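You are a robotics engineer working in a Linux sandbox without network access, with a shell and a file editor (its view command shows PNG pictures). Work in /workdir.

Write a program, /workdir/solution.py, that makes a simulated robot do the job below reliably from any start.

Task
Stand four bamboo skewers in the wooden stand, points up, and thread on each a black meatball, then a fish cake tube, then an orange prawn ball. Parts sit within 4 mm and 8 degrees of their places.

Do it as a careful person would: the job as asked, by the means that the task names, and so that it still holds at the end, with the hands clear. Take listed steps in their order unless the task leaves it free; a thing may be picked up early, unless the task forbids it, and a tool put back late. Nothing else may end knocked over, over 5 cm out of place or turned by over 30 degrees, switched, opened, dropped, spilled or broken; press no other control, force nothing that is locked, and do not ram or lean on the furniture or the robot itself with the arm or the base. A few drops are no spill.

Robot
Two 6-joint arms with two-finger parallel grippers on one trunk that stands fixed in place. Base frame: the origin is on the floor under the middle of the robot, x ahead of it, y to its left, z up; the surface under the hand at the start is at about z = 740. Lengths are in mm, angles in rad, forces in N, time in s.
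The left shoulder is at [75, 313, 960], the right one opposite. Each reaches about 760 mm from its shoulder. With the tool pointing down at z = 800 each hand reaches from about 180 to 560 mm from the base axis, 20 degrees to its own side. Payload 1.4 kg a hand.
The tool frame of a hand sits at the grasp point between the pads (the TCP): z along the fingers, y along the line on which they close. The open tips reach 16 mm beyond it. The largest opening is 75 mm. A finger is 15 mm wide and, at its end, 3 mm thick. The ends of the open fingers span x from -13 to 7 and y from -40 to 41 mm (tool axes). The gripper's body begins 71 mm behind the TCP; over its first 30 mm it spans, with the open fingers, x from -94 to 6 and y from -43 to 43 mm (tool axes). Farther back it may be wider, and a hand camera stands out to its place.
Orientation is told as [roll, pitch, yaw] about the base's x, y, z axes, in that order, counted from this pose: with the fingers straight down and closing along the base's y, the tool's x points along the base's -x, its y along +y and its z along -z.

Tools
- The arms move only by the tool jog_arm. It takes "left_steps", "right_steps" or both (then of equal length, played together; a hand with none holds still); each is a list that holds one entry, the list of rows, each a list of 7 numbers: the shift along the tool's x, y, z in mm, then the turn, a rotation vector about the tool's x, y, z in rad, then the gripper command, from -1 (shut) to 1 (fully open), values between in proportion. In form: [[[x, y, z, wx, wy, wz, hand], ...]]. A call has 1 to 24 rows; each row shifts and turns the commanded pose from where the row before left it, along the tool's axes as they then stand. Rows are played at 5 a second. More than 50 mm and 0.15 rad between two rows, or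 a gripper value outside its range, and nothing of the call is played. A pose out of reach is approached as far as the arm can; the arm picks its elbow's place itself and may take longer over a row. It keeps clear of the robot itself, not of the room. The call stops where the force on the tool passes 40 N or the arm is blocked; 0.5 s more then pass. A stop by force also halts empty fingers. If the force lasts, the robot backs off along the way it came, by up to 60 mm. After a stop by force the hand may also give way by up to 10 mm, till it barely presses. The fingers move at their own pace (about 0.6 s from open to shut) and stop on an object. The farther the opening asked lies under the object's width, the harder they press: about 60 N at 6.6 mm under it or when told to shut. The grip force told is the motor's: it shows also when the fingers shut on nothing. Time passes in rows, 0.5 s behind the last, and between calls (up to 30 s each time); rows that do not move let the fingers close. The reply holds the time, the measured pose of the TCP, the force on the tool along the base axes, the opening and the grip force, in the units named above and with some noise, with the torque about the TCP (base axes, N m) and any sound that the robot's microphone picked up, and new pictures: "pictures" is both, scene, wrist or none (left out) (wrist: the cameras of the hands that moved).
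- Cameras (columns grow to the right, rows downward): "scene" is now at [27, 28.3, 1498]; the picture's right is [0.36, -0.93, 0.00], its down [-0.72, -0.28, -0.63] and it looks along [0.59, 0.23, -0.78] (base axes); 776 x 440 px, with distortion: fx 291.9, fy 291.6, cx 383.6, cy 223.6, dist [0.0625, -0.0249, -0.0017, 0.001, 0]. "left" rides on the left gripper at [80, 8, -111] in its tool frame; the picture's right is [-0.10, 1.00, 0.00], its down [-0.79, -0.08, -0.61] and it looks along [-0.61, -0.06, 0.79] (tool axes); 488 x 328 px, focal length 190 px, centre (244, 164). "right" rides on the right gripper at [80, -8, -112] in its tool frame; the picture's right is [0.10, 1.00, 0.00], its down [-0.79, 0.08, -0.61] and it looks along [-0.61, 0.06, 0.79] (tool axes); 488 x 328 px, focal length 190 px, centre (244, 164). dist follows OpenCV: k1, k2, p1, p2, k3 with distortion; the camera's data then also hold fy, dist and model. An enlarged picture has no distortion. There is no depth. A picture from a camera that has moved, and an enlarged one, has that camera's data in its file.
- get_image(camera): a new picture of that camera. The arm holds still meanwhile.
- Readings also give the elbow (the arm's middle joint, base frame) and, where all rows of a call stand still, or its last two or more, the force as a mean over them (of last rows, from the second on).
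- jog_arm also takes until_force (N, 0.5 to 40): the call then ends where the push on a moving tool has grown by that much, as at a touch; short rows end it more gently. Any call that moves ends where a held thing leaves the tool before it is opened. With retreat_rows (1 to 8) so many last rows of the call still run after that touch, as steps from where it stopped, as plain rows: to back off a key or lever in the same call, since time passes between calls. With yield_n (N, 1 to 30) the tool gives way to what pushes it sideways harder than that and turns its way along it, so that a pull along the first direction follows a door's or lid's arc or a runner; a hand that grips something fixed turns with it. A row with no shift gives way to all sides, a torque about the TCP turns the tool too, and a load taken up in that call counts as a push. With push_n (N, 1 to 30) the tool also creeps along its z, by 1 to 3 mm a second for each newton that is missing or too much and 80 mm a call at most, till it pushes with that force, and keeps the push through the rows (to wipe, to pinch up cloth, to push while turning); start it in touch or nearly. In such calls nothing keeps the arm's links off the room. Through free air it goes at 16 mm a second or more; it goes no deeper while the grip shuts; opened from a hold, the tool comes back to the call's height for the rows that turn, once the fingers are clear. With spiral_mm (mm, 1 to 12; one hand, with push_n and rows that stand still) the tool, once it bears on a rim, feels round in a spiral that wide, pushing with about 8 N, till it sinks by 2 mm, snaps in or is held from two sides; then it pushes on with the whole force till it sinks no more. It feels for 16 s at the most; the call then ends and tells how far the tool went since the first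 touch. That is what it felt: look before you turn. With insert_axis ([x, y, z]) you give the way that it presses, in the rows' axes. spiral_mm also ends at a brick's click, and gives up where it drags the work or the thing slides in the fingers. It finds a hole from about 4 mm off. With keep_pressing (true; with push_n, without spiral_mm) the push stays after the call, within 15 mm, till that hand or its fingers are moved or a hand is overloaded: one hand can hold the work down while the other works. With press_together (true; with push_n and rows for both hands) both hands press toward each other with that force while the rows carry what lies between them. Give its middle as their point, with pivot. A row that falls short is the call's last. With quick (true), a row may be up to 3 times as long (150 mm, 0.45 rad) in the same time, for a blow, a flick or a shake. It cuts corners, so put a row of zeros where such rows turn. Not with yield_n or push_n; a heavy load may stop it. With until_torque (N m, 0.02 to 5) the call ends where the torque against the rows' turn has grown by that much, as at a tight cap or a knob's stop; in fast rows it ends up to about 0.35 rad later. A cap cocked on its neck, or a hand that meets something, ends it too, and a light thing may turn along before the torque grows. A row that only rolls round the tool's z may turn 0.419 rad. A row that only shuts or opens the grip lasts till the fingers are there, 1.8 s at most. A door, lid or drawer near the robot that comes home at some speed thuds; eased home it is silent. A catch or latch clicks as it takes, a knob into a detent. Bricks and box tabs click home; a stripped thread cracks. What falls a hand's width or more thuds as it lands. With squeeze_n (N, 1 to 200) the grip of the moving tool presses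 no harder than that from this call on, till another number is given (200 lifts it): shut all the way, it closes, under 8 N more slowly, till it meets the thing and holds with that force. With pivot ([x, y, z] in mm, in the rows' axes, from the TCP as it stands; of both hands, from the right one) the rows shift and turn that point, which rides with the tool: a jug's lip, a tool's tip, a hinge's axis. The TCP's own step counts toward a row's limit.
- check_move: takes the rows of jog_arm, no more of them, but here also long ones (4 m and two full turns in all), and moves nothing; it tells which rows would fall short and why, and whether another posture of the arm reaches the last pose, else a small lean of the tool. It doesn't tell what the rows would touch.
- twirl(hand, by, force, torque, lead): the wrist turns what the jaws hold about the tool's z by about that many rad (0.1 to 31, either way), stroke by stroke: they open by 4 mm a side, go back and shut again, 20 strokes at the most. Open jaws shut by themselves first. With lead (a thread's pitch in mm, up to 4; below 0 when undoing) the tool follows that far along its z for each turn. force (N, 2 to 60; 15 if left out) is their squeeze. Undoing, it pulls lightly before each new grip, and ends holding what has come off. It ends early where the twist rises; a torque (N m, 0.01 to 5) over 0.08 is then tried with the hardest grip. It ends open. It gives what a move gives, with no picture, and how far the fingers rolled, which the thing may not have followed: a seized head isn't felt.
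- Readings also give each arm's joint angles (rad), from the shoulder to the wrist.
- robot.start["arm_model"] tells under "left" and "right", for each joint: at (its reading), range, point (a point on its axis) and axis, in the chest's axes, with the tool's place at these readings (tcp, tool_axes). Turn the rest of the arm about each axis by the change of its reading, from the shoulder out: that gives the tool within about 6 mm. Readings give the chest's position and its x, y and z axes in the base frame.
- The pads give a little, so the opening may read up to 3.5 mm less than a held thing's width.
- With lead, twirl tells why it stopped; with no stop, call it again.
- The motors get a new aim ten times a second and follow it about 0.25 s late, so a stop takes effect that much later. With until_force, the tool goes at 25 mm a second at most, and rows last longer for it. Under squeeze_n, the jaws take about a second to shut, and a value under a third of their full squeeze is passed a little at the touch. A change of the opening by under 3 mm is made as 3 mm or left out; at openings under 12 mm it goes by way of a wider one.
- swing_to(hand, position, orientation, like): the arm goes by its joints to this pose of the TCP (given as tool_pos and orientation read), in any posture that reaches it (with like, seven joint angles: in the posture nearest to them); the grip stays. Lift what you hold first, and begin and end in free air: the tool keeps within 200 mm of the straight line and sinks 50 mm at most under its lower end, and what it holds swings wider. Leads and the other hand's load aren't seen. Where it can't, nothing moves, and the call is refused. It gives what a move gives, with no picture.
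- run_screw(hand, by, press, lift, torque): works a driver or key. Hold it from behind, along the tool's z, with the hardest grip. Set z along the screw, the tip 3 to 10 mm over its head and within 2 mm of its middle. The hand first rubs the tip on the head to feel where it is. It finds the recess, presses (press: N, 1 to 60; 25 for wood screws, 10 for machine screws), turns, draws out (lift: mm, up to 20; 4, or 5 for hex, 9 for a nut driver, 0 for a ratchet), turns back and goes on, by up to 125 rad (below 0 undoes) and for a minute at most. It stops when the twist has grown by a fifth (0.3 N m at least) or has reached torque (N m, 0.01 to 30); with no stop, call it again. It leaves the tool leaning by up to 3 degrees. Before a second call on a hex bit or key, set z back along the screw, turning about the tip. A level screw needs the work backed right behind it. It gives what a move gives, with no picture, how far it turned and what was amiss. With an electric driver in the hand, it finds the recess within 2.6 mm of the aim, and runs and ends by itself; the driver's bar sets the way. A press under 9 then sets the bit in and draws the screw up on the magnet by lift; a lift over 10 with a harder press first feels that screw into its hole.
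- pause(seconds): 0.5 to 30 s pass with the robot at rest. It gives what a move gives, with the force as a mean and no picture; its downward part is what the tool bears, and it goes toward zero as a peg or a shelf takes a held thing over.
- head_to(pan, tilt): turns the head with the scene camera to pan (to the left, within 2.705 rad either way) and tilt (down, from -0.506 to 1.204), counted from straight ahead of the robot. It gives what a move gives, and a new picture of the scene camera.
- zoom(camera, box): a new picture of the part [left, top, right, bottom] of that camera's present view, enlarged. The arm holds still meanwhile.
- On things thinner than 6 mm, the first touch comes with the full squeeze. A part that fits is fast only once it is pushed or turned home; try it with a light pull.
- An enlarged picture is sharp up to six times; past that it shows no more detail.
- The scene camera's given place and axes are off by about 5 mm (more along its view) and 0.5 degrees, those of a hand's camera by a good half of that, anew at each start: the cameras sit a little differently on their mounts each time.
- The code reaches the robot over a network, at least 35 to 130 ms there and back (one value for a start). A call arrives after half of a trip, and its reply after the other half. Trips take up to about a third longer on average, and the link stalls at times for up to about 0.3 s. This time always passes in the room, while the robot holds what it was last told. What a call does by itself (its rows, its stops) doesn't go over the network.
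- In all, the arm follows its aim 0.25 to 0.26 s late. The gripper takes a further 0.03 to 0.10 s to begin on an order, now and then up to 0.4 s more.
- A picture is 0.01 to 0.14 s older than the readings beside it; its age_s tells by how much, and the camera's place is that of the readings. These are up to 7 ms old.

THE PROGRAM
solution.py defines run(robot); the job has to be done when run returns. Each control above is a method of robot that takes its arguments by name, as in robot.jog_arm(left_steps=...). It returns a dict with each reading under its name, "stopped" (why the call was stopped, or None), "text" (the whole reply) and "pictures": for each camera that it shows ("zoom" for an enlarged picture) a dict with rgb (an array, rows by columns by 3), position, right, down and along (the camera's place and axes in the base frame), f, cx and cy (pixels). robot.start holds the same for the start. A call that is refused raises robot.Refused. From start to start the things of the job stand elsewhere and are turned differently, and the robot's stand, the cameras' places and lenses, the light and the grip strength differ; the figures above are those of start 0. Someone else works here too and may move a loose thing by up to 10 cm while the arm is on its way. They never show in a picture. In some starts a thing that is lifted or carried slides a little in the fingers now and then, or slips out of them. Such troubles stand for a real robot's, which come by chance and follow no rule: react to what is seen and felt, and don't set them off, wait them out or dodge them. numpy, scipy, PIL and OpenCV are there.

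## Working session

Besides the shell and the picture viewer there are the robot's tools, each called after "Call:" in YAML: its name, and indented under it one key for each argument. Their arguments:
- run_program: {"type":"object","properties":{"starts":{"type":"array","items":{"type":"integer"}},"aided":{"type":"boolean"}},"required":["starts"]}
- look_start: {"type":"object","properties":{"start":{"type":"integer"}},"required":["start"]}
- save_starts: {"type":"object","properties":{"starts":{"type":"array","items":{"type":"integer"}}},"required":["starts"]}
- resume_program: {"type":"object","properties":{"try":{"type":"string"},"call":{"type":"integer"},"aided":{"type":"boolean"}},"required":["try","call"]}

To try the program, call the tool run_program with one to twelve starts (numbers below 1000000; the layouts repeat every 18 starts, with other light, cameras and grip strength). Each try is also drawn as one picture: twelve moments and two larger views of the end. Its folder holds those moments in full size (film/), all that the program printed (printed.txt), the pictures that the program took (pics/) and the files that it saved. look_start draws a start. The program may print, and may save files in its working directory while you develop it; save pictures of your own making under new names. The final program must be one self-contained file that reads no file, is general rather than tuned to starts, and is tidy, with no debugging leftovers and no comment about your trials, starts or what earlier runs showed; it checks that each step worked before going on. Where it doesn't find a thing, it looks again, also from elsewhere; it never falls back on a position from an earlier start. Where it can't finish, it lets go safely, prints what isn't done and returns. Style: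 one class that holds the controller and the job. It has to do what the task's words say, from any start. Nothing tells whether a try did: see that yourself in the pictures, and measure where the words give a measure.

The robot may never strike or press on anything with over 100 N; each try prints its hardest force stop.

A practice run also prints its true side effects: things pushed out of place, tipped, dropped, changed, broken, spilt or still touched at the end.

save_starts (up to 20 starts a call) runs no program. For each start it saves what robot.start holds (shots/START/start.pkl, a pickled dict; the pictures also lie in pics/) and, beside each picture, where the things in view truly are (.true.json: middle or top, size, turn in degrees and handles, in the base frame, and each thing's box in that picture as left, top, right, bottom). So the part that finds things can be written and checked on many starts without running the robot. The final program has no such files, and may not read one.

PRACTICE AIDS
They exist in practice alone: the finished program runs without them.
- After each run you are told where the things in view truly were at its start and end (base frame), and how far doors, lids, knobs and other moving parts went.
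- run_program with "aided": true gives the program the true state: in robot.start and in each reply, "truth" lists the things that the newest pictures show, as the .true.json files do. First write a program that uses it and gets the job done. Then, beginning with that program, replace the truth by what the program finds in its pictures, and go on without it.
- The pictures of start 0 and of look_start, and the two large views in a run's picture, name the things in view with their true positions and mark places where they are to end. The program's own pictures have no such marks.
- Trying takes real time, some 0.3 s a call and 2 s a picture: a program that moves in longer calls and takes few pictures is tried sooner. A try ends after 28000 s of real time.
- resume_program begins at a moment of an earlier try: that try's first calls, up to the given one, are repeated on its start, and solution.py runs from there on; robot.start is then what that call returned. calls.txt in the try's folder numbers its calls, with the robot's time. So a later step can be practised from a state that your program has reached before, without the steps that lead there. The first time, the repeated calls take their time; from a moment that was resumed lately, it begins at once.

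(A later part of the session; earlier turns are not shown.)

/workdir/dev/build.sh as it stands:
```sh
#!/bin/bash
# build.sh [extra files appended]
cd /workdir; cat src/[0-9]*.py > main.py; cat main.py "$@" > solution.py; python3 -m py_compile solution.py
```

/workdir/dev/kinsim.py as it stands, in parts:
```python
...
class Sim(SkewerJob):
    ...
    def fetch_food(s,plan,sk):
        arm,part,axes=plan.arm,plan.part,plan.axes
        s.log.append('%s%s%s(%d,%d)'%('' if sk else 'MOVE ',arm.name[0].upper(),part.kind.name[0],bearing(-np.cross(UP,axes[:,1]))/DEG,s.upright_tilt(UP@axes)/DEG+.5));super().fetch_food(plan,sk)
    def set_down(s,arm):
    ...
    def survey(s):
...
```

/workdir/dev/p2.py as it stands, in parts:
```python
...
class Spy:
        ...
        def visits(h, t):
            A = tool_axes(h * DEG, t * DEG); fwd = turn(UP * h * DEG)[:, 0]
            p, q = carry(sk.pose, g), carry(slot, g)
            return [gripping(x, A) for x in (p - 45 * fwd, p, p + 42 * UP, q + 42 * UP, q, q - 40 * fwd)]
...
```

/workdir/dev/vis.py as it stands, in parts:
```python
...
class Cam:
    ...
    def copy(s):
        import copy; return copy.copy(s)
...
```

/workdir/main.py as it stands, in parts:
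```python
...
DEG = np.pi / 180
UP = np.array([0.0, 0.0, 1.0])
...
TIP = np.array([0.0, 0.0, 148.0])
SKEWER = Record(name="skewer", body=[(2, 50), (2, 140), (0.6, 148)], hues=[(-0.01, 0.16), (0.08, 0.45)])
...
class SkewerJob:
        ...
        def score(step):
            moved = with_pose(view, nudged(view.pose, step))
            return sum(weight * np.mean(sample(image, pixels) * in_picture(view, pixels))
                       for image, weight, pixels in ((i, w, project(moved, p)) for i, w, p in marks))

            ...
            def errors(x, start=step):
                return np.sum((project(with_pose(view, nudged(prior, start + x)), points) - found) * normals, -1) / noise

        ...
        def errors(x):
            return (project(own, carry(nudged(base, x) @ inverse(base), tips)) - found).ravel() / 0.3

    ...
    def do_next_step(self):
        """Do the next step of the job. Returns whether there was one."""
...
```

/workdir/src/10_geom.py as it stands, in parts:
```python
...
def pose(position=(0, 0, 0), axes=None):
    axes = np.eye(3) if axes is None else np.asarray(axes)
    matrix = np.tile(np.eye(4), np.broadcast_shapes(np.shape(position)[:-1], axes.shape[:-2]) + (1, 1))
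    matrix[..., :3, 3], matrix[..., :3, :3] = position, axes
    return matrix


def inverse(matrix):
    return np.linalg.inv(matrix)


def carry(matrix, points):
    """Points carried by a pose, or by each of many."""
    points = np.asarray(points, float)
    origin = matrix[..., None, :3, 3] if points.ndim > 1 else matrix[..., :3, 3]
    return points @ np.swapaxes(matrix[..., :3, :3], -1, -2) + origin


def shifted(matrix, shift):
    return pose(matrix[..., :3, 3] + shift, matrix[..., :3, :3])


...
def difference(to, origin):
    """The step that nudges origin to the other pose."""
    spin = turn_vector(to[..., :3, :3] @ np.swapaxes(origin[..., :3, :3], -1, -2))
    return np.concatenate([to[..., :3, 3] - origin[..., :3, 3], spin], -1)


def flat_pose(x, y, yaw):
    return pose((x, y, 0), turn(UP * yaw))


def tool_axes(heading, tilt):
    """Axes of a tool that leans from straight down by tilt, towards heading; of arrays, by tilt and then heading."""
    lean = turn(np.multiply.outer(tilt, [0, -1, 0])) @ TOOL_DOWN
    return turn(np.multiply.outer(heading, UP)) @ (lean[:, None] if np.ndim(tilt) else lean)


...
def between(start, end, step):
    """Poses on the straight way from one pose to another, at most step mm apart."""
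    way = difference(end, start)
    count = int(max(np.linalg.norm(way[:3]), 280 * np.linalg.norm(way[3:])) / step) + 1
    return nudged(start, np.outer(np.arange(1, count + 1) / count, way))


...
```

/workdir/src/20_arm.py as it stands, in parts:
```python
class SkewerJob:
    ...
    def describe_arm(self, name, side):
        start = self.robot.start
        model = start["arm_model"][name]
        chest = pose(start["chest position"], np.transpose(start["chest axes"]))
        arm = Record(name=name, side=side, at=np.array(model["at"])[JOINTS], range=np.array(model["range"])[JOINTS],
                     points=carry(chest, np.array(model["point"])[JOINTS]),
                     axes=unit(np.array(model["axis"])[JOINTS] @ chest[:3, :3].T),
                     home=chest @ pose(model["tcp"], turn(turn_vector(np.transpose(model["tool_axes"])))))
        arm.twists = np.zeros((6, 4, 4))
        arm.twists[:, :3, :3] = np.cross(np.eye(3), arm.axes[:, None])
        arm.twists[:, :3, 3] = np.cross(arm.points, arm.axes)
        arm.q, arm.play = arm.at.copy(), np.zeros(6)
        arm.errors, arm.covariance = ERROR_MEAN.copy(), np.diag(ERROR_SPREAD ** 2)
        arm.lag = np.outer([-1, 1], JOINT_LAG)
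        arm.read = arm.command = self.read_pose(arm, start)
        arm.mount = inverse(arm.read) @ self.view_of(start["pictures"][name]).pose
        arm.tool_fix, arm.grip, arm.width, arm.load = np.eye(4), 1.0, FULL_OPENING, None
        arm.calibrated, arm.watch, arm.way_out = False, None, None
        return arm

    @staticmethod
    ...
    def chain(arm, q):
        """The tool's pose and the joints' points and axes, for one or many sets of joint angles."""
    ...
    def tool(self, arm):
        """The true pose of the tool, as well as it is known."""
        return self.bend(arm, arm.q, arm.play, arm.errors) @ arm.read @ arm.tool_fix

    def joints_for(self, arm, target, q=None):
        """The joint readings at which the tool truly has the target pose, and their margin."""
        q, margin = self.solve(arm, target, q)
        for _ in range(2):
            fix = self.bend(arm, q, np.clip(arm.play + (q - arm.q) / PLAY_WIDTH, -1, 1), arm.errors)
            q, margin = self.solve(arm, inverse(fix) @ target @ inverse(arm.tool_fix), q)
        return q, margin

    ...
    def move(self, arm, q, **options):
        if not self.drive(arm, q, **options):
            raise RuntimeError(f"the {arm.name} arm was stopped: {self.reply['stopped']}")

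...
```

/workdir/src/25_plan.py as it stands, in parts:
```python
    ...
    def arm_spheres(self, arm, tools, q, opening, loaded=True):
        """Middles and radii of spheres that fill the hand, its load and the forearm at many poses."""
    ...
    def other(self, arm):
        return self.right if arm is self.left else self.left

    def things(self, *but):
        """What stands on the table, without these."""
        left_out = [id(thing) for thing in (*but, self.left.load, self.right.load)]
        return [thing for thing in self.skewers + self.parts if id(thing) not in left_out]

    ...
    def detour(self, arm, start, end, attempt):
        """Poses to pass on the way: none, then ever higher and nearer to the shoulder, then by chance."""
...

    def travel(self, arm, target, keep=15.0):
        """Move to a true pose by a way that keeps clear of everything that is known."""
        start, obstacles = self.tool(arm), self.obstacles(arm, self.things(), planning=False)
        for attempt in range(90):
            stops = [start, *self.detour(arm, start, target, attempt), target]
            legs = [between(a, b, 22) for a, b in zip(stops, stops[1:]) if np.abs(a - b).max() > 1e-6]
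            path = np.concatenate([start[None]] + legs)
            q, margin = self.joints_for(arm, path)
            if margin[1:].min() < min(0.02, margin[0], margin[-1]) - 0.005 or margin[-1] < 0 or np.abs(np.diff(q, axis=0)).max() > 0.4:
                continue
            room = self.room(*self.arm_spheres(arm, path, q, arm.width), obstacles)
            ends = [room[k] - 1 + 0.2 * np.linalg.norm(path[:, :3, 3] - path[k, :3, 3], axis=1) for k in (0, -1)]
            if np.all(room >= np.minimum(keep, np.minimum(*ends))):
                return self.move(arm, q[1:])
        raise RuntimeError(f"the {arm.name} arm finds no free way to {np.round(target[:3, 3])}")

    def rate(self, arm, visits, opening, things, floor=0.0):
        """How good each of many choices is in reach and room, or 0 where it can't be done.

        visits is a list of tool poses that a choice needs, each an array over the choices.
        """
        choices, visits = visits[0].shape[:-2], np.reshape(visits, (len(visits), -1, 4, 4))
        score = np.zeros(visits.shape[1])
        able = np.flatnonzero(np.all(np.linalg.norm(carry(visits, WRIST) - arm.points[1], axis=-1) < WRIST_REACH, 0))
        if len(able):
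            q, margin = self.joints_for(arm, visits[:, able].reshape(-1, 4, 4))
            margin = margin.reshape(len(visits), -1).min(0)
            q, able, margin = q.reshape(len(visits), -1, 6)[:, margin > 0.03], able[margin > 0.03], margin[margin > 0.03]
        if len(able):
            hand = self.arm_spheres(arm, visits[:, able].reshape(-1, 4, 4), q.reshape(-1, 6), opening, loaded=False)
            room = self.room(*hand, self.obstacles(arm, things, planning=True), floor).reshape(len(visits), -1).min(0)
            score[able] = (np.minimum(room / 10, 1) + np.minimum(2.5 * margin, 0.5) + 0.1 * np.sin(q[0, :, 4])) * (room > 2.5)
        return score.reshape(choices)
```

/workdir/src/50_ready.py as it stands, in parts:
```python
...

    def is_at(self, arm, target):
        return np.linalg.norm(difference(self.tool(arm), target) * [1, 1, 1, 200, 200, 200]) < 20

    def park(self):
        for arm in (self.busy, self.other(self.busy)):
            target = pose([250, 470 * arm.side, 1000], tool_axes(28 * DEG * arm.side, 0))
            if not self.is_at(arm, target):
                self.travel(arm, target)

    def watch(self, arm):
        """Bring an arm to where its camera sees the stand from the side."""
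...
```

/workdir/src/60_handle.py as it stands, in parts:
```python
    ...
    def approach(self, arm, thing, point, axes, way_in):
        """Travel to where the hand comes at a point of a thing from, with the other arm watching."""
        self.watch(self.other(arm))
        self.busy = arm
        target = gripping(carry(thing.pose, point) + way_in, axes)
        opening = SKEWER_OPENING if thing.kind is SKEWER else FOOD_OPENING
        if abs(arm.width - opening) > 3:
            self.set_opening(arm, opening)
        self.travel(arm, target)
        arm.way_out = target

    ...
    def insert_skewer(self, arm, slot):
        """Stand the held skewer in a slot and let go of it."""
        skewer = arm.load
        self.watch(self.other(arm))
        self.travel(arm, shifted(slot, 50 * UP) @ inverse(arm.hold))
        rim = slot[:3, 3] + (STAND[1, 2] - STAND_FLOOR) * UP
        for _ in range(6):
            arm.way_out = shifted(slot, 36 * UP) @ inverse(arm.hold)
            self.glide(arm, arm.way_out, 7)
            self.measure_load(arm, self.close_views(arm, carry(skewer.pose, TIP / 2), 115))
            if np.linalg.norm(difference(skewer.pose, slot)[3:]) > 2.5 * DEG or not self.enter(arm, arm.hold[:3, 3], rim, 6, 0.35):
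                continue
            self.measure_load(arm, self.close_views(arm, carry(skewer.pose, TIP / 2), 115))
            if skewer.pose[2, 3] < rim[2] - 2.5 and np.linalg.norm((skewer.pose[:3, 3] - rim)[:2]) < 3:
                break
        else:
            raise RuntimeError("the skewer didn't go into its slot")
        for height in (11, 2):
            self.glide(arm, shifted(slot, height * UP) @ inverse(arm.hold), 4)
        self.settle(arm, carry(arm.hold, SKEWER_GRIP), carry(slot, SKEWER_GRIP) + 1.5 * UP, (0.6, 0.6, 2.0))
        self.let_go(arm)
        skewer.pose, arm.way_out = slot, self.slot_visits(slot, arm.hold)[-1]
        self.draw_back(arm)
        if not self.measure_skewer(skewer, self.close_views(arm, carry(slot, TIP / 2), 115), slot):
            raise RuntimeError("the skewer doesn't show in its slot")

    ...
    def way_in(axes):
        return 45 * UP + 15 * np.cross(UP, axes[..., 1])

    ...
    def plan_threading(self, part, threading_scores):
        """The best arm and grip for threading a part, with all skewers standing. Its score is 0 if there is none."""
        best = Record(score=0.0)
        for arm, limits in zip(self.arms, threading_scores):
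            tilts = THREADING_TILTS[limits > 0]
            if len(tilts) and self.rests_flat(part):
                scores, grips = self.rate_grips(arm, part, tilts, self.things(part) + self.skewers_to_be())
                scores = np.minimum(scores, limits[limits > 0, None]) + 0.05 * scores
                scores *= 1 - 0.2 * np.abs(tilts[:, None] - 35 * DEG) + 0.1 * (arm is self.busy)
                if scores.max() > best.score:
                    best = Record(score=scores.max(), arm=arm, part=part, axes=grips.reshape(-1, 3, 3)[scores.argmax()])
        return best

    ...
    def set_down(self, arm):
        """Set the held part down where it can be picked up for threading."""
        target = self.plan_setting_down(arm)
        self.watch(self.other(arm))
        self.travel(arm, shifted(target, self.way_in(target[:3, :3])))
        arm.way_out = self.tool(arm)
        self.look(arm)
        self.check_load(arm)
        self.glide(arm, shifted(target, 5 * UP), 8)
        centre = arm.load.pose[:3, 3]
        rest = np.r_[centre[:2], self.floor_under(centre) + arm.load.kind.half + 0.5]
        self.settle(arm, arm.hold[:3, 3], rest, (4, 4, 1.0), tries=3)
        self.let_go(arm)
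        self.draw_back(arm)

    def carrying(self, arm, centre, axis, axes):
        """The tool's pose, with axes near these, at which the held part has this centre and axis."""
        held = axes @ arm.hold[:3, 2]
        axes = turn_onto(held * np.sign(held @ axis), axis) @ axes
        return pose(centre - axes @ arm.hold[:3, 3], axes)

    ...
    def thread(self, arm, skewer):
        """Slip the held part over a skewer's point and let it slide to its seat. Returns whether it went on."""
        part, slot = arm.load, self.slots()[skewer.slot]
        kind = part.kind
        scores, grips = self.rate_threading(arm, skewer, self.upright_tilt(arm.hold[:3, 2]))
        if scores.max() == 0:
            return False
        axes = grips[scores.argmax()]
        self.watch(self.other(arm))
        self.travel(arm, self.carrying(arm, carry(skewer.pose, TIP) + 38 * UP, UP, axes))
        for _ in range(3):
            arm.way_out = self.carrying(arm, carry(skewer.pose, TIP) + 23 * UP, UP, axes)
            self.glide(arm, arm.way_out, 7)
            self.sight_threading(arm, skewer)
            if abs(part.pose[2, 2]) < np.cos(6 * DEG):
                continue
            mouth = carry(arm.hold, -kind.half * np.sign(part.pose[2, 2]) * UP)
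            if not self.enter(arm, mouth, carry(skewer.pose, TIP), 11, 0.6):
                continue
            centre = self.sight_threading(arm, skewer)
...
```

```bash
cd /workdir && python3 - <<'E'
import re
p='src/25_plan.py'; s=open(p).read()
old=s[s.index("    def travel("):s.index("    def rate(")]
new='''    def find_way(self, arm, target, keep=15.0):
        """Joint angles along a way to a true pose that keeps clear of everything that is known, or None."""
        start, obstacles = self.tool(arm), self.obstacles(arm, self.things(), planning=False)
        for attempt in range(70):
            stops = [start, *self.detour(arm, start, target, attempt), target]
            legs = [between(a, b, 22) for a, b in zip(stops, stops[1:]) if np.abs(a - b).max() > 1e-6]
            path = np.concatenate([start[None]] + legs)
            q, margin = self.joints_for(arm, path)
            in_reach = margin[-1] >= 0 and margin[1:].min() >= min(0.02, margin[0], margin[-1]) - 0.005
            if not in_reach or np.abs(np.diff(q, axis=0)).max() > 0.4:
                continue
            room = self.room(*self.arm_spheres(arm, path, q, arm.width), obstacles)
            ends = [room[k] - 1 + 0.2 * np.linalg.norm(path[:, :3, 3] - path[k, :3, 3], axis=1) for k in (0, -1)]
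            if np.all(room >= np.minimum(keep, np.minimum(*ends))):
                return q[1:]
        return None

    def travel(self, arm, target):
        """Move to a true pose by a free way. An idle arm that blocks the busy one moves aside."""
        if self.is_at(arm, target, 2):
            return
        way = self.find_way(arm, target)
        if way is None and arm is self.busy:
            self.travel(self.other(arm), self.other(arm).aside)
            way = self.find_way(arm, target)
        if way is None:
            raise RuntimeError(f"the {arm.name} arm finds no free way to {np.round(target[:3, 3])}")
        self.move(arm, way)

'''
s=s.replace(old,new)
s=s.replace("""            score[able] = (np.minimum(room / 10, 1) + np.minimum(2.5 * margin, 0.5) + 0.1 * np.sin(q[0, :, 4])) * (room > 2.5)
""","""            stretch = np.linalg.norm(visits[0, able, :3, 3] - arm.points[0], axis=1)
            ease = np.minimum(2.5 * margin, 0.5) + 0.1 * (np.sin(q[0, :, 4]) + np.cos(q[0, :, 5]) - 1)
            score[able] = (np.minimum(room / 10, 1) + ease) * np.minimum(550 / stretch, 1) * (room > 2.5)
""")
open(p,'w').write(s)
p='src/50_ready.py'; s=open(p).read()
s=s.replace('''    def is_at(self, arm, target):
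        return np.linalg.norm(difference(self.tool(arm), target) * [1, 1, 1, 200, 200, 200]) < 20
''','''    def is_at(self, arm, target, within=20):
        return np.linalg.norm(difference(self.tool(arm), target) * [1, 1, 1, 200, 200, 200]) < within
''')
s=s.replace('''            target = pose([250, 470 * arm.side, 1000], tool_axes(28 * DEG * arm.side, 0))
            if not self.is_at(arm, target):
                self.travel(arm, target)
''','''            if not self.is_at(arm, arm.aside):
                self.travel(arm, arm.aside)
''')
open(p,'w').write(s)
p='src/20_arm.py'; s=open(p).read()
s=s.replace('''        arm.calibrated, arm.watch, arm.way_out = False, None, None
''','''        arm.calibrated, arm.watch, arm.way_out = False, None, None
        arm.aside = pose([250, 470 * side, 1000], tool_axes(28 * DEG * side, 0))
''')
open(p,'w').write(s)
p='src/60_handle.py'; s=open(p).read()
s=s.replace('''        self.watch(self.other(arm))
        self.travel(arm, shifted(slot, 50 * UP) @ inverse(arm.hold))
''','''        self.travel(arm, shifted(slot, 50 * UP) @ inverse(arm.hold))
        self.watch(self.other(arm))
''')
s=s.replace('''        self.watch(self.other(arm))
        self.travel(arm, self.carrying(arm, carry(skewer.pose, TIP) + 38 * UP, UP, axes))
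''','''        self.travel(arm, self.carrying(arm, carry(skewer.pose, TIP) + 38 * UP, UP, axes))
        self.watch(self.other(arm))
''')
s=s.replace('''        self.watch(self.other(arm))
        self.travel(arm, shifted(target, self.way_in(target[:3, :3])))
''','''        self.travel(arm, shifted(target, self.way_in(target[:3, :3])))
''')
s=s.replace("+ 0.1 * (arm is self.busy)","+ 0.02 * (arm is self.busy)")
open(p,'w').write(s)
p='dev/kinsim.py'; s=open(p).read()
s=s.replace("s.log.append('%s%s%s(%d,%d)'%('' if sk else 'MOVE ',arm.name[0].upper(),part.kind.name[0],","s.log.append('%s%s%s[%d,%d](%d,%d)'%('' if sk else 'MOVE ',arm.name[0].upper(),part.kind.name[0],*(part.pose[:2,3]-s.stand[:2,3]),")
open(p,'w').write(s)
E
dev/build.sh; (OMP_NUM_THREADS=1 timeout 550 python3 dev/kinsim.py 0 3 4 5 6 7 9 > /tmp/a.txt 2>&1 &) ; OMP_NUM_THREADS=1 timeout 550 python3 dev/kinsim.py 11 12 14 15 16 17 > /tmp/b.txt 2>&1; sleep 20; cat /tmp/a.txt /tmp/b.txt
```

```text
0 18s y0 110 n 12 MOVE Rp[-98,-129](5,20) down(313,49,lean 0) Lm[-32,292](14,35) Lm[66,326](15,35) Lm[36,196](0,35) Lm[-169,193](24,35) Lf[77,264](8,35) Lf[135,338](15,35) Lf[151,72](-23,35) Lf[178,127](-6,35) Lp[-163,-60](-44,35) Rp[-114,-235](30,50) Rp[-108,-182](12,40) Rp[-102,-11](3,30)
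3 6s y0 60 n 10 Lm[-80,254](2,35) Lm[30,338](12,35) Lm[-82,38](-31,35) ERR no further meatball was found
4 20s y0 -40 n 12 MOVE Lm[-98,250](-3,20) down(352,-19,lean 0) Rm[-124,20](43,35) Lm[54,224](-13,35) Lm[-71,168](-26,35) Lm[-18,308](-4,45) Lf[79,302](-4,35) Lf[116,344](0,35) Rf[98,-61](21,35) Lf[105,90](-37,45) Rp[14,-199](8,35) Rp[-110,-232](5,35) Rp[-124,-146](21,35) Rp[-39,-165](14,35)
5 15s y0 60 n 12 MOVE Lm[-141,124](38,-24) down(292,-59,lean 0) Lm[-66,283](6,35) Lm[-184,-119](-57,35) Lm[-6,214](-3,35) Lm[-16,266](3,35) Lf[82,223](-1,35) Lf[162,322](8,35) Rf[120,-69](28,35) Lf[176,-15](-47,45) Lp[-124,-84](-47,35) Lp[-129,-27](-42,35) Rp[-114,-149](34,35) Rp[-135,-246](22,35)
6 13s y0 60 n 12 Lm[-139,185](-11,35) Lm[55,332](11,35) Lm[-60,269](4,35) Lm[-61,214](-4,35) Lf[72,233](0,35) Lf[212,229](-1,40) Lf[207,61](-28,45) Lf[223,-21](-10,50) Lp[-129,9](-38,35) Lp[-77,-202](-76,35) Rp[-14,-222](18,35) Rp[-129,-247](21,35)
7 14s y0 60 n 12 MOVE Lm[-98,221](-3,20) down(472,221,lean 0) Lm[-4,161](-10,35) Lm[-63,302](9,35) Lm[-134,62](-32,35) Lm[24,337](12,35) Lf[68,231](-1,35) Lf[140,205](-3,35) Lf[165,303](6,35) Lf[187,-55](-38,50) Lp[-131,-79](-48,35) Rp[2,-283](10,40) Rp[-110,-245](20,35) Rp[-101,-151](-2,30)
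9 16s y0 -40 n 12 MOVE Rp[-134,-246](0,-24) down(352,19,lean 0) Lm[20,318](-2,35) Lm[-31,209](-18,35) Lm[-133,305](-7,35) Lm[-79,260](-13,45) Lf[75,261](-9,35) Lf[170,312](-2,35) Lf[218,124](-18,50) Rf[216,-8](21,50) Rp[-129,-118](26,35) Rp[-139,-70](34,35) Rp[-124,59](47,35) Rp[13,-179](10,35)
11 17s y0 60 n 12 MOVE Rp[-98,-124](0,25) down(293,59,lean 0) MOVE Lm[-148,175](38,-14) down(292,-59,lean 0) Lm[62,300](7,35) Lm[-117,230](-1,35) Lm[-84,124](-19,35) Lm[-184,-119](-57,35) Lf[93,250](1,35) Lf[136,1](-47,35) Rf[139,-64](28,35) Lf[223,292](-7,45) Lp[-183,0](-45,35) Lp[-113,-68](-21,35) Rp[-128,-198](29,35) Rp[38,-285](9,35)
12 18s y0 60 n 12 MOVE Lm[-137,14](38,-4) down(352,-19,lean 0) MOVE Rp[-119,-253](16,-9) down(292,59,lean 0) Lm[-131,262](4,35) Lm[-124,-79](-47,35) Lm[2,309](9,35) Lm[-139,73](-31,35) Lf[98,212](-63,35) Lf[98,254](1,35) Lf[178,341](9,35) Lf[169,-54](-50,45) Lp[-184,0](-45,35) Lp[-125,-162](-66,35) Rp[-46,-203](22,35) Rp[34,-149](61,35)
14 18s y0 -40 n 12 MOVE Rp[-98,-119](0,20) down(289,58,lean 0) MOVE Lm[-98,114](0,25) down(293,-59,lean 0) MOVE Rp[-142,-204](16,-24) down(472,-201,lean 0) Rm[-128,45](46,35) Rm[-183,-19](45,35) Lm[-18,342](0,35) Rm[-125,206](93,40) Lf[86,251](-10,35) Rf[90,-58](21,30) ERR the right arm finds no free way to [ 549. -105.  815.]
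15 15s y0 -40 n 12 MOVE Lm[-137,332](5,45) down(450,121,lean 0) Lm[43,164](-20,35) Lm[-26,161](-24,35) Lm[28,210](-16,35) Rm[-104,39](-4,30) Lf[89,344](0,35) Lf[141,222](-11,35) Lf[124,87](-25,35) Lf[149,131](-20,45) Lp[-139,-20](-52,35) Rp[56,-282](-2,35) Rp[-52,-182](12,35) Rp[3,-164](12,35)
16 17s y0 -40 n 12 MOVE Lm[-140,59](-130,45) down(349,-18,lean 0) MOVE Rp[-148,-300](16,50) down(469,-201,lean 0) Rm[-136,103](52,35) Rm[-127,21](44,35) Rm[-121,181](80,35) Lm[-64,286](-8,45) Lf[78,337](0,35) Rf[78,-137](-10,35) Rf[136,-10](48,35) Lf[218,262](-6,45) Lp[-134,-90](-56,35) Rp[-7,-161](13,35) Rp[-37,-284](-3,35) Rp[-104,-193](0,35)
17 17s y0 60 n 12 MOVE Rp[-111,-156](14,45) down(349,18,lean 0) MOVE Rp[-149,-111](0,45) down(291,57,lean 0) Lm[-122,236](0,35) Lm[13,274](4,35) Lm[-75,184](-9,35) Lm[-127,52](-32,35) Lf[73,226](-1,35) Lf[105,114](-13,35) Lf[212,312](6,40) Rf[164,-67](26,40) Lp[-185,-2](-46,35) Lp[-127,-41](-44,35) Lp[-134,-172](-79,35) Rp[-128,-285](14,35)
```

```bash
cd /workdir && cat > /tmp/t20.py <<'E'
__name__='x'
exec(open('/workdir/dev/kinsim.py').read())
j=Sim(14);j.survey()
orig=j.find_way
def fw(arm,target,keep=15.):
    w=orig(arm,target)
    if w is None:
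        start=j.tool(arm);ob=j.obstacles(arm,j.things(),False)
        print('fail',arm.name,start[:3,3],target[:3,3],arm.load is not None)
        for at in (0,3,5,7,9):
            stops=[start,*j.detour(arm,start,target,at),target]
            legs = [between(a, b, 22) for a, b in zip(stops, stops[1:]) if np.abs(a - b).max() > 1e-6]
            path = np.concatenate([start[None]] + legs)
            q,m=j.joints_for(arm,path);print(at,m.min(),j.room(*j.arm_spheres(arm,path,q,arm.width),ob).round())
    return w
j.find_way=fw
try:
    while j.do_next_step(): pass
except RuntimeError as e: print(e)
E
OMP_NUM_THREADS=1 python3 /tmp/t20.py
```

```text
fail right [354.27 144.84 803.98] [ 471.9  -117.24  954.64] True
0 0.6112381288133267 [18. 23. 22. 27. 37. 49. 48. 42. 41. 35. 26. 26. 17. 10. 15. 20. 24.]
3 0.611238020376739 [ 18.   8. -10. -23. -21.  -7.  10.  26.  42.  57.  70.  63.  56.  45.  39.  36.  26.  22.  25.  24.  24.]
5 0.611238020376739 [ 18.   9.  -8. -23. -23. -23. -20. -15.  -0.  11.  24.  37.  51.  65.  75.  64.  55.  51.  43.  35.  30.  31.  26.  24.]
7 0.565312885420372 [ 18.   8. -10. -26. -26. -23. -21. -23. -27. -30. -15.   1.  17.  32.  47.  63.  79.  83.  77.  72.  66.  59.  55.  55.  51.  49.  37.  24.]
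9 0.44896910018973935 [ 18.   8. -11. -25. -26. -25. -24. -30. -35. -32. -25. -13.   1.  15.  29.  44.  59.  75.  92. 107. 223. 222. 222. 222. 222. 222. 222. 219. 203.  62.  43.  24.]
fail right [ 324.95 -257.46  985.19] [ 548.78 -105.26  815.5 ] False
0 0.5771702585115926 [226. 211. 192. 175. 156. 103.  84.  64.  44.  24.   5.  -5. -11. -12.  -1.  13.]
3 0.577170258511594 [226. 213. 197. 181. 121.  99.  77.  55.  34.  13.   1.  -2.  12.  12.   3.   7.  13.]
5 0.5771142785056773 [226. 215. 202. 190. 178. 101.  80.  60.  42.  27.  20.  30.  26.  23.  20.  16.   7.  10.  13.]
7 0.47517744656786454 [226. 231. 223. 214. 206. 198. 193.  99.  86.  74.  67.  65.  70.  56.  45.  39.  33.  28.  22.  11.  11.  13.]
9 0.3253316682136782 [226. 244. 260. 276. 267. 259. 253. 246. 242. 239. 238. 222. 205. 187. 170. 162.  82.  66.  54.  47.  39.  33.  26.  14.  12.  13.]
fail right [ 324.95 -257.46  985.19] [ 548.78 -105.26  815.5 ] False
0 0.5771702585115926 [226. 211. 192. 175. 156. 103.  84.  64.  44.  24.   5.  -5. -11. -12.  -1.  13.]
3 0.577170258511594 [226. 213. 197. 181. 121.  99.  77.  55.  34.  13.   1.  -2.  12.  12.   3.   7.  13.]
5 0.5771142785056773 [226. 215. 202. 190. 178. 101.  80.  60.  42.  27.  20.  30.  26.  23.  20.  16.   7.  10.  13.]
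7 0.47517744656786454 [226. 231. 223. 214. 206. 198. 193.  99.  86.  74.  67.  65.  70.  56.  45.  39.  33.  28.  22.  11.  11.  13.]
9 0.3253316682136782 [226. 244. 260. 276. 267. 259. 253. 246. 242. 239. 238. 222. 205. 187. 170. 162.  82.  66.  54.  47.  39.  33.  26.  14.  12.  13.]
the right arm finds no free way to [ 549. -105.  815.]
```

```bash
cd /workdir && python3 - <<'E'
p='src/25_plan.py'; s=open(p).read()
s=s.replace("def find_way(self, arm, target, keep=15.0):","def find_way(self, arm, target):")
s=s.replace("        for attempt in range(70):\n","        for keep, attempt in [*product((15.0, 9.0), range(14)), *product((5.0,), range(60))]:\n")
open(p,'w').write(s)
E
cat > dev/hooks.py <<'E'


import pickle, traceback, time as _time, builtins
np.set_printoptions(precision=2, suppress=True, linewidth=220)
KEEP_VIEWS = True
class Spy:
    def __init__(s, r): s.r = r; s.start = r.start; s.truth = []; s.Refused = r.Refused; s.calls = 0; s.pics = 0
    def __getattr__(s, n):
        def f(**k):
            out = getattr(s.r, n)(**k); s.calls += 1; s.pics += len(out.get('pictures') or {})
            if out.get('truth') and out.get('pictures'): s.truth = out['truth']
            return out
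        return f
def fmt(x):
    if isinstance(x, Record):
        if hasattr(x, 'side'): return x.name
        if hasattr(x, 'kind'): return '%s%s' % (x.kind.name, np.round(x.pose[:3, 3], 1))
        if hasattr(x, 'body'): return x.name
        if hasattr(x, 'score'): return 'plan(%s %s %.2f)' % (x.arm.name, fmt(x.part), x.score)
        return 'view'
    if isinstance(x, np.ndarray):
        if x.shape == (4, 4): return 'P%s z%s' % (np.round(x[:3, 3], 1), np.round(x[:3, 2], 3))
        if x.size > 8: return 'array'
        return str(x)
    if isinstance(x, (list, tuple)): return '[' + ','.join(map(fmt, x)) + ']'
    if isinstance(x, float): return '%.2f' % x
    return str(x)[:30]
class Dev(SkewerJob):
    depth = 0
    def say(s, *a):
        s.logf.write('%6.1f c%-4d %s%s\n' % (s.reply['clock'], s.robot.calls, ' ' * s.depth, ' '.join(map(str, a)))); s.logf.flush()
    def __init__(s, robot):
        s.logf = open('log.txt', 'w'); s.kept = []; s.W = None
        super().__init__(robot)
    def keep(s, tag, **extra):
        st = {a.name: dict(q=a.q.copy(), read=a.read.copy(), width=a.width, mount=a.mount, errors=a.errors.copy(), play=a.play.copy(), fix=a.tool_fix,
                           load=None if a.load is None else a.load.kind.name, hold=getattr(a, 'hold', None), calibrated=a.calibrated) for a in s.arms}
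        things = [(t.kind.name, t.pose.copy()) for t in s.skewers + s.parts]
        s.kept.append(dict(tag=tag, call=s.robot.calls, arms=st, stand=s.stand, holder=s.holder, board=s.board, things=things, truth=s.robot.truth, W=s.world(), **extra))
        return len(s.kept) - 1
    def pack(s, v):
        if not hasattr(v, 'packed'):
            v.packed = cv2.imencode('.png', np.clip(v.rgb, 0, 255).astype(np.uint8))[1]
        return {k: x for k, x in vars(v).items() if k != 'rgb'}
    def world(s):
        if s.stand is None: return None
        if s.W is None and s.scene_fix is not None and s.skewers:
            y0 = min((-40, 60, 110), key=lambda y: abs(y - s.stand[1, 3]))
            s.W = s.stand @ inverse(flat_pose(477, y0, 0))
        return s.W
    def vs_truth(s, kind, place):
        if s.world() is None: return ''
        name = 'bamboo' if kind is SKEWER else kind.name
        p = carry(place, TIP / 2 if kind is SKEWER else np.zeros(3))
        c = [(carry(s.W, t['centre']), t) for t in s.robot.truth if name in t['name'] and 'centre' in t]
        if not c: return ''
        q, t = min(c, key=lambda c: np.linalg.norm(c[0] - p))
        return 'est-true %s tilt %.1f/%.1f' % (np.round(p - q, 1), np.arccos(min(abs(place[2, 2]), 1)) / DEG, t.get('tilt', -1))
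    def fit_thing(s, thing, views, spread, pivot=(0, 0, 0)):
        place, share = super().fit_thing(thing, views, spread, pivot)
        if not getattr(s, 'quiet', False):
            n = s.keep('fit', kind=thing.kind.name, before=thing.pose.copy(), place=place, share=share, spread=spread, pivot=np.array(pivot, float),
                       index=[t is thing for t in s.skewers + s.parts], held=[a.name for a in s.arms if a.load is thing], views=[s.pack(v) for v in views] if KEEP_VIEWS else [])
            d = difference(place, thing.pose)
            s.say('fit#%d' % n, thing.kind.name, 'share %.2f' % share, 'moved', d[:3], d[3:] / DEG, s.vs_truth(thing.kind, place))
        return place, share
    def examine(s, *a):
        s.quiet = True
        part = super().examine(*a)
        s.quiet = False
        if part is not None: s.say('found', fmt(part), part.pose[:3, 2], s.vs_truth(part.kind, part.pose))
        return part
    def look(s, arm):
        a = s.tool(arm); ok = super().look(arm); e = difference(s.tool(arm), a)
        n = s.keep('look', hand=arm.name, ok=ok, views=[s.pack(arm.whole)] if KEEP_VIEWS and not ok else [])
        s.say('look#%d' % n, arm.name, ok, e[:3], e[3:] / DEG)
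        return ok
    def drive(s, arm, path, rest=1, **o):
        q0 = arm.q.copy(); ok = super().drive(arm, path, rest, **o)
        want = s.chain(arm, np.array(path[-1]))[0]; e = difference(s.chain(arm, arm.q)[0], want)
        s.say('drive', arm.name, len(path), 'dq', np.round((path[-1] - q0) * 1000).astype(int), 'err', np.round((arm.q - path[-1]) * 1000, 1), e[:3], 'F', s.reply[arm.name + '_wrist_force'], s.reply['stopped'] or '')
        return ok
    def set_opening(s, arm, opening, **o):
        super().set_opening(arm, opening, **o)
        s.say('opening', arm.name, '%.1f' % opening, o, '->', arm.width, s.reply[arm.name + '_finger_force'], s.reply['stopped'] or '')
    def take_readings(s, reply):
        super().take_readings(reply)
        t = reply.get('text', '')
        for key in ('sound', 'heard', 'thud', 'slid', 'left the'):
            if key in t: s.say('TEXT', ' | '.join(l for l in t.splitlines() if key in l)[:200]); break
def traced(name):
    inner = getattr(SkewerJob, name)
    def f(s, *a, **k):
        s.say(name, *map(fmt, a)); s.depth += 1
        try:
            r = inner(s, *a, **k)
            if r is not None: s.say('=', fmt(r))
            return r
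        except RuntimeError as e:
            if not hasattr(e, 'seen'): e.seen = True; s.say('RAISE', e)
            raise
        finally: s.depth -= 1
    setattr(Dev, name, f)
for _n in ('survey calibrate travel glide settle enter watch fetch_skewer insert_skewer fetch_food thread set_down close_on let_go sight_threading '
           'recover find_fixtures straighten give_up inspect').split():
    if hasattr(SkewerJob, _n): traced(_n)
def run(robot):
    j = Dev(Spy(robot)); t0 = _time.process_time()
    try: j.run()
    except Exception: traceback.print_exc(); j.say(traceback.format_exc())
    finally:
        print('clock %.0f calls %d pics %d cpu %.0f' % (j.reply['clock'], j.robot.calls, j.robot.pics, _time.process_time() - t0))
        pickle.dump(j.kept, open('keep.pkl', 'wb'))
E
dev/build.sh dev/hooks.py; OMP_NUM_THREADS=1 python3 dev/kinsim.py 14 | tail -c 300; df -h /workdir | tail -1; du -sh runs
```

```text
n(293,-59,lean 0) MOVE Rp[-142,-204](16,-24) down(472,-201,lean 0) Rm[-128,45](46,35) Rm[-183,-19](45,35) Lm[-18,342](0,35) Rm[-125,206](93,40) Lf[86,251](-10,35) Rf[90,-58](21,30) Lf[156,167](-16,35) Lf[222,270](-6,45) Lp[-187,98](-46,35) Lp[-126,-51](-53,35) Lp[-77,-35](-23,35) Rp[-4,-161](13,35)
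/dev/vda        252G  1.9G   80G   3% /
414M	runs
```

Call:
run_program:
  starts: [6]
  aided: true

```text
start 6: the program ran to its end; ended at 879 s after 655 calls; force stops 0; side effects: sk black2 broken; picture: runs/009_start6/film.png
truly, at the start (base frame, mm): bamboo skewer middle [662.0, -120.0, 834.0], turned -90.0 degrees; pierced meatball middle [416.0, 274.0, 762.0], turned 7.0 degrees; fish cake tube middle [684.0, 121.0, 763.0], turned -120.0 degrees; pierced prawn ball middle [400.0, -142.0, 762.0], turned 157.0 degrees; bamboo skewer middle [662.0, -160.0, 834.0], turned -90.0 degrees; pierced meatball middle [532.0, 392.0, 762.0], turned -157.0 degrees; fish cake tube middle [549.0, 293.0, 763.0], turned -68.0 degrees; pierced prawn ball middle [348.0, 69.0, 752.0], turned 29.0 degrees; bamboo skewer middle [662.0, -200.0, 834.0], turned -90.0 degrees; pierced meatball middle [417.0, 329.0, 762.0], turned -162.0 degrees; fish cake tube middle [700.0, 39.0, 763.0], turned -96.0 degrees; pierced prawn ball middle [348.0, -187.0, 752.0], turned 17.0 degrees; bamboo skewer middle [662.0, -240.0, 834.0], turned -90.0 degrees; pierced meatball middle [338.0, 245.0, 752.0], turned -160.0 degrees; fish cake tube middle [689.0, 289.0, 763.0], turned -40.0 degrees; pierced prawn ball middle [463.0, -162.0, 762.0], turned 153.0 degrees
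truly, at the end (base frame, mm): bamboo skewer middle [477.0, -15.0, 836.0], turned -95.0 degrees; pierced meatball middle [476.0, 85.0, 824.0], turned -4.0 degrees; fish cake tube middle [684.0, 121.0, 763.0], turned -120.0 degrees; pierced prawn ball middle [400.0, -142.0, 762.0], turned 157.0 degrees; bamboo skewer middle [477.0, 35.0, 836.0], turned -91.0 degrees; pierced meatball middle [477.0, 135.0, 824.0], turned 169.0 degrees; fish cake tube middle [549.0, 293.0, 763.0], turned -67.0 degrees; pierced prawn ball middle [348.0, 69.0, 752.0], turned 29.0 degrees; bamboo skewer middle [476.0, 85.0, 836.0], turned -90.0 degrees; pierced meatball middle [414.0, 331.0, 762.0], turned -166.0 degrees; fish cake tube middle [700.0, 39.0, 763.0], turned -96.0 degrees; pierced prawn ball middle [348.0, -187.0, 752.0], turned 17.0 degrees; bamboo skewer middle [477.0, 135.0, 836.0], turned -90.0 degrees; pierced meatball middle [477.0, 35.0, 824.0], turned -157.0 degrees; fish cake tube middle [689.0, 289.0, 763.0], turned -40.0 degrees; pierced prawn ball middle [463.0, -162.0, 762.0], turned 153.0 degrees
Looking again, as the left arm was stopped: stopped in row 1 (left hand): the held thing left the tool; the commanded pose is now the measured one.
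Looking again, as the left arm was stopped: stopped in row 2 (left hand): the held thing left the tool; the commanded pose is now the measured one.
Looking again, as the meatball doesn't show in the left hand.
Looking again, as the left arm was stopped: stopped in row 1 (left hand): the held thing left the tool; the commanded pose is now the measured one.
Looking again, as the meatball is no longer where it was seen.
Looking again, as the meatball is no longer where it was seen.
Looking again, as the meatball is no longer where it was seen.
Looking again, as the meatball is no longer where it was seen.
Looking again, as the meatball is no longer where it was seen.
Looking again, as the meatball is no longer where it was seen.
Looking again, as the meatball is no longer where it was seen.
Looking again, as the meatball is no longer where it was seen.
clock 879 calls 655 pics 396 cpu 169
```

View /workdir/runs/009_start6/film.png

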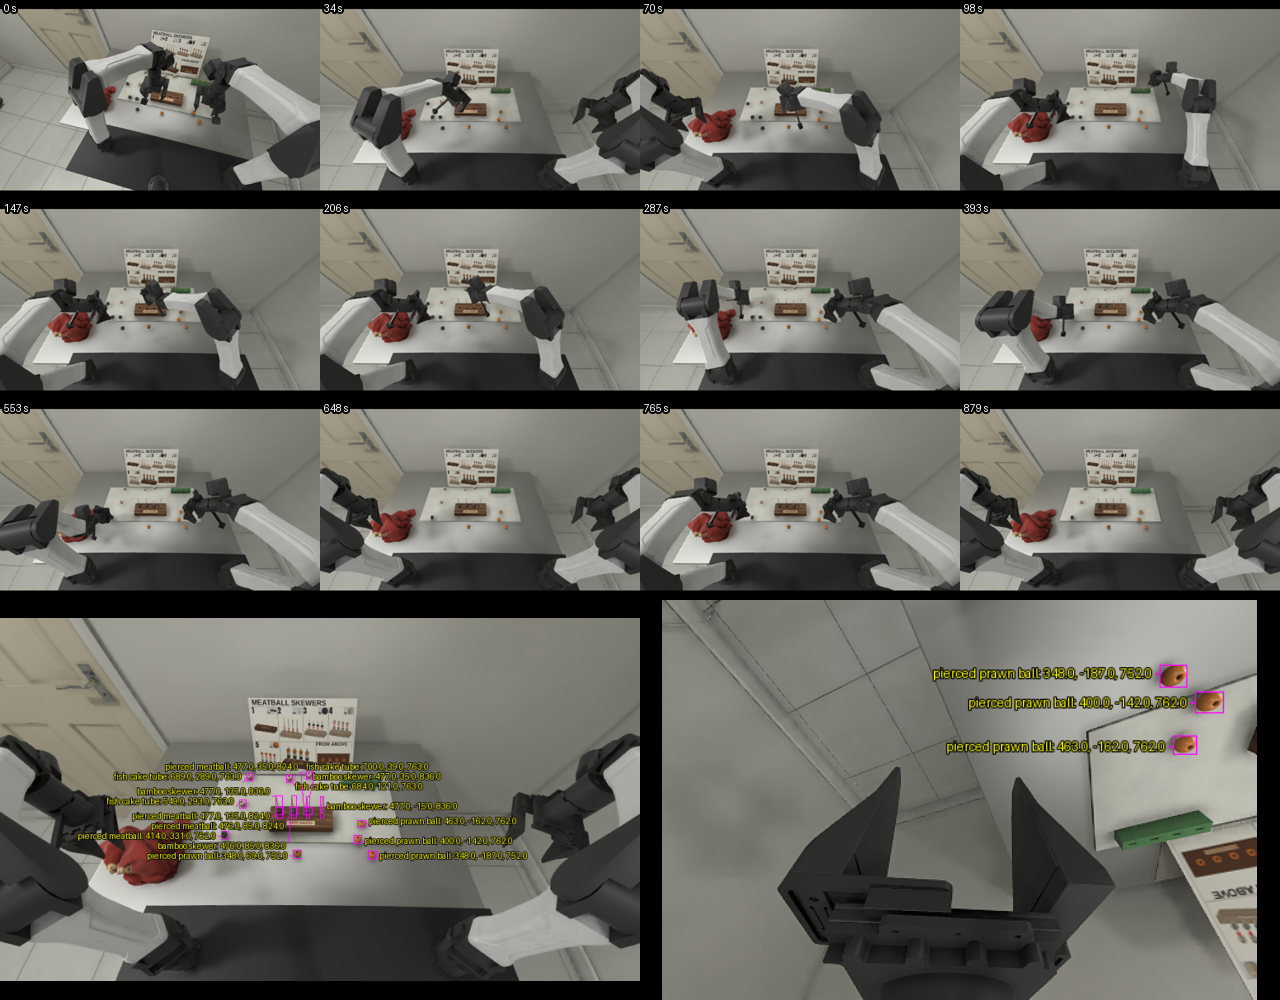

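```bash
cd /workdir/runs/009_start6; ls; du -sh .; wc log.txt; grep -n "RAISE\|fetch_\|insert_sk\| thread\|survey\|calibrate" log.txt | head -70 | cut -c1-170
```

```text
calls.txt
film
film.png
keep.pkl
log.txt
pics
printed.txt
solution.py
145M	.
  1078  18035 101066 log.txt
2:   0.0 c0    survey
40:   8.4 c16   calibrate left
60:  45.9 c35   calibrate right
82:  76.9 c55   fetch_skewer
106: 102.5 c70   insert_skewer right P[476.3 131.3 762. ] z[0. 0. 1.]
138: 126.0 c91   fetch_skewer
157: 141.0 c102  insert_skewer right P[476.   81.3 762. ] z[0. 0. 1.]
210: 179.6 c139  fetch_skewer
229: 194.7 c150  insert_skewer right P[475.7  31.3 762. ] z[0. 0. 1.]
268: 221.3 c178  fetch_skewer
286: 233.8 c188  insert_skewer right P[475.3 -18.7 762. ] z[0. 0. 1.]
335: 267.5 c222  fetch_food plan(left meatball[533.4 388.6 762.2] 1.68) skewer[477.  131.9 761.9]
359: 287.1 c236    RAISE the left arm was stopped: stopped in row 1 (left hand): the held thing left the tool; the commanded pose is now the measured one
362: 287.1 c237  survey
395: 296.9 c252  thread left skewer[476.5 131.5 762.3]
443: 343.0 c279  fetch_food plan(left meatball[416.7 271.1 762.2] 1.71) skewer[476.   81.2 761.8]
461: 356.3 c289  thread left skewer[476.   81.2 761.8]
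502: 378.9 c309  fetch_food plan(left meatball[417.9 326.3 762.2] 1.70) skewer[475.6  31.7 761.8]
520: 392.6 c318    RAISE the left arm was stopped: stopped in row 2 (left hand): the held thing left the tool; the commanded pose is now the measured one
523: 392.6 c319  survey
554: 402.0 c333  thread left skewer[475.5  31.7 761.8]
568: 426.8 c342    RAISE the meatball doesn't show in the left hand
574: 428.4 c344  survey
616: 472.4 c376  fetch_food plan(left meatball[338.2 242.4 752.5] 1.70) skewer[475.5  31.7 761.8]
635: 487.2 c386    RAISE the left arm was stopped: stopped in row 1 (left hand): the held thing left the tool; the commanded pose is now the measured one
638: 487.2 c387  survey
674: 515.8 c408  thread left skewer[475.5  31.6 761.8]
718: 546.6 c433  fetch_food plan(left meatball[415.1 328.7 762.2] 0.43) None
724: 553.7 c436   RAISE the meatball is no longer where it was seen
728: 555.1 c437  survey
759: 564.6 c451  fetch_food plan(left meatball[415.1 325.7 762.2] 1.55) None
769: 585.4 c457   RAISE the meatball is no longer where it was seen
773: 586.9 c458  survey
814: 626.6 c488  fetch_food plan(left meatball[414.7 329.1 762.2] 0.43) None
821: 634.7 c492   RAISE the meatball is no longer where it was seen
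825: 636.1 c493  survey
866: 677.5 c523  fetch_food plan(left meatball[414.7 328.9 762.2] 0.43) None
873: 685.7 c527   RAISE the meatball is no longer where it was seen
877: 687.1 c528  survey
908: 696.6 c542  fetch_food plan(left meatball[415.1 325.4 762.2] 1.56) None
918: 718.3 c548   RAISE the meatball is no longer where it was seen
922: 719.7 c549  survey
963: 760.5 c579  fetch_food plan(left meatball[414.6 328.9 762.2] 0.43) None
970: 768.6 c583   RAISE the meatball is no longer where it was seen
974: 770.0 c584  survey
1015: 811.1 c614  fetch_food plan(left meatball[414.6 328.9 762.2] 0.43) None
1022: 819.2 c618   RAISE the meatball is no longer where it was seen
1026: 820.7 c619  survey
1067: 861.3 c649  fetch_food plan(left meatball[414.7 328.6 762.2] 0.43) None
1074: 869.3 c653   RAISE the meatball is no longer where it was seen
```

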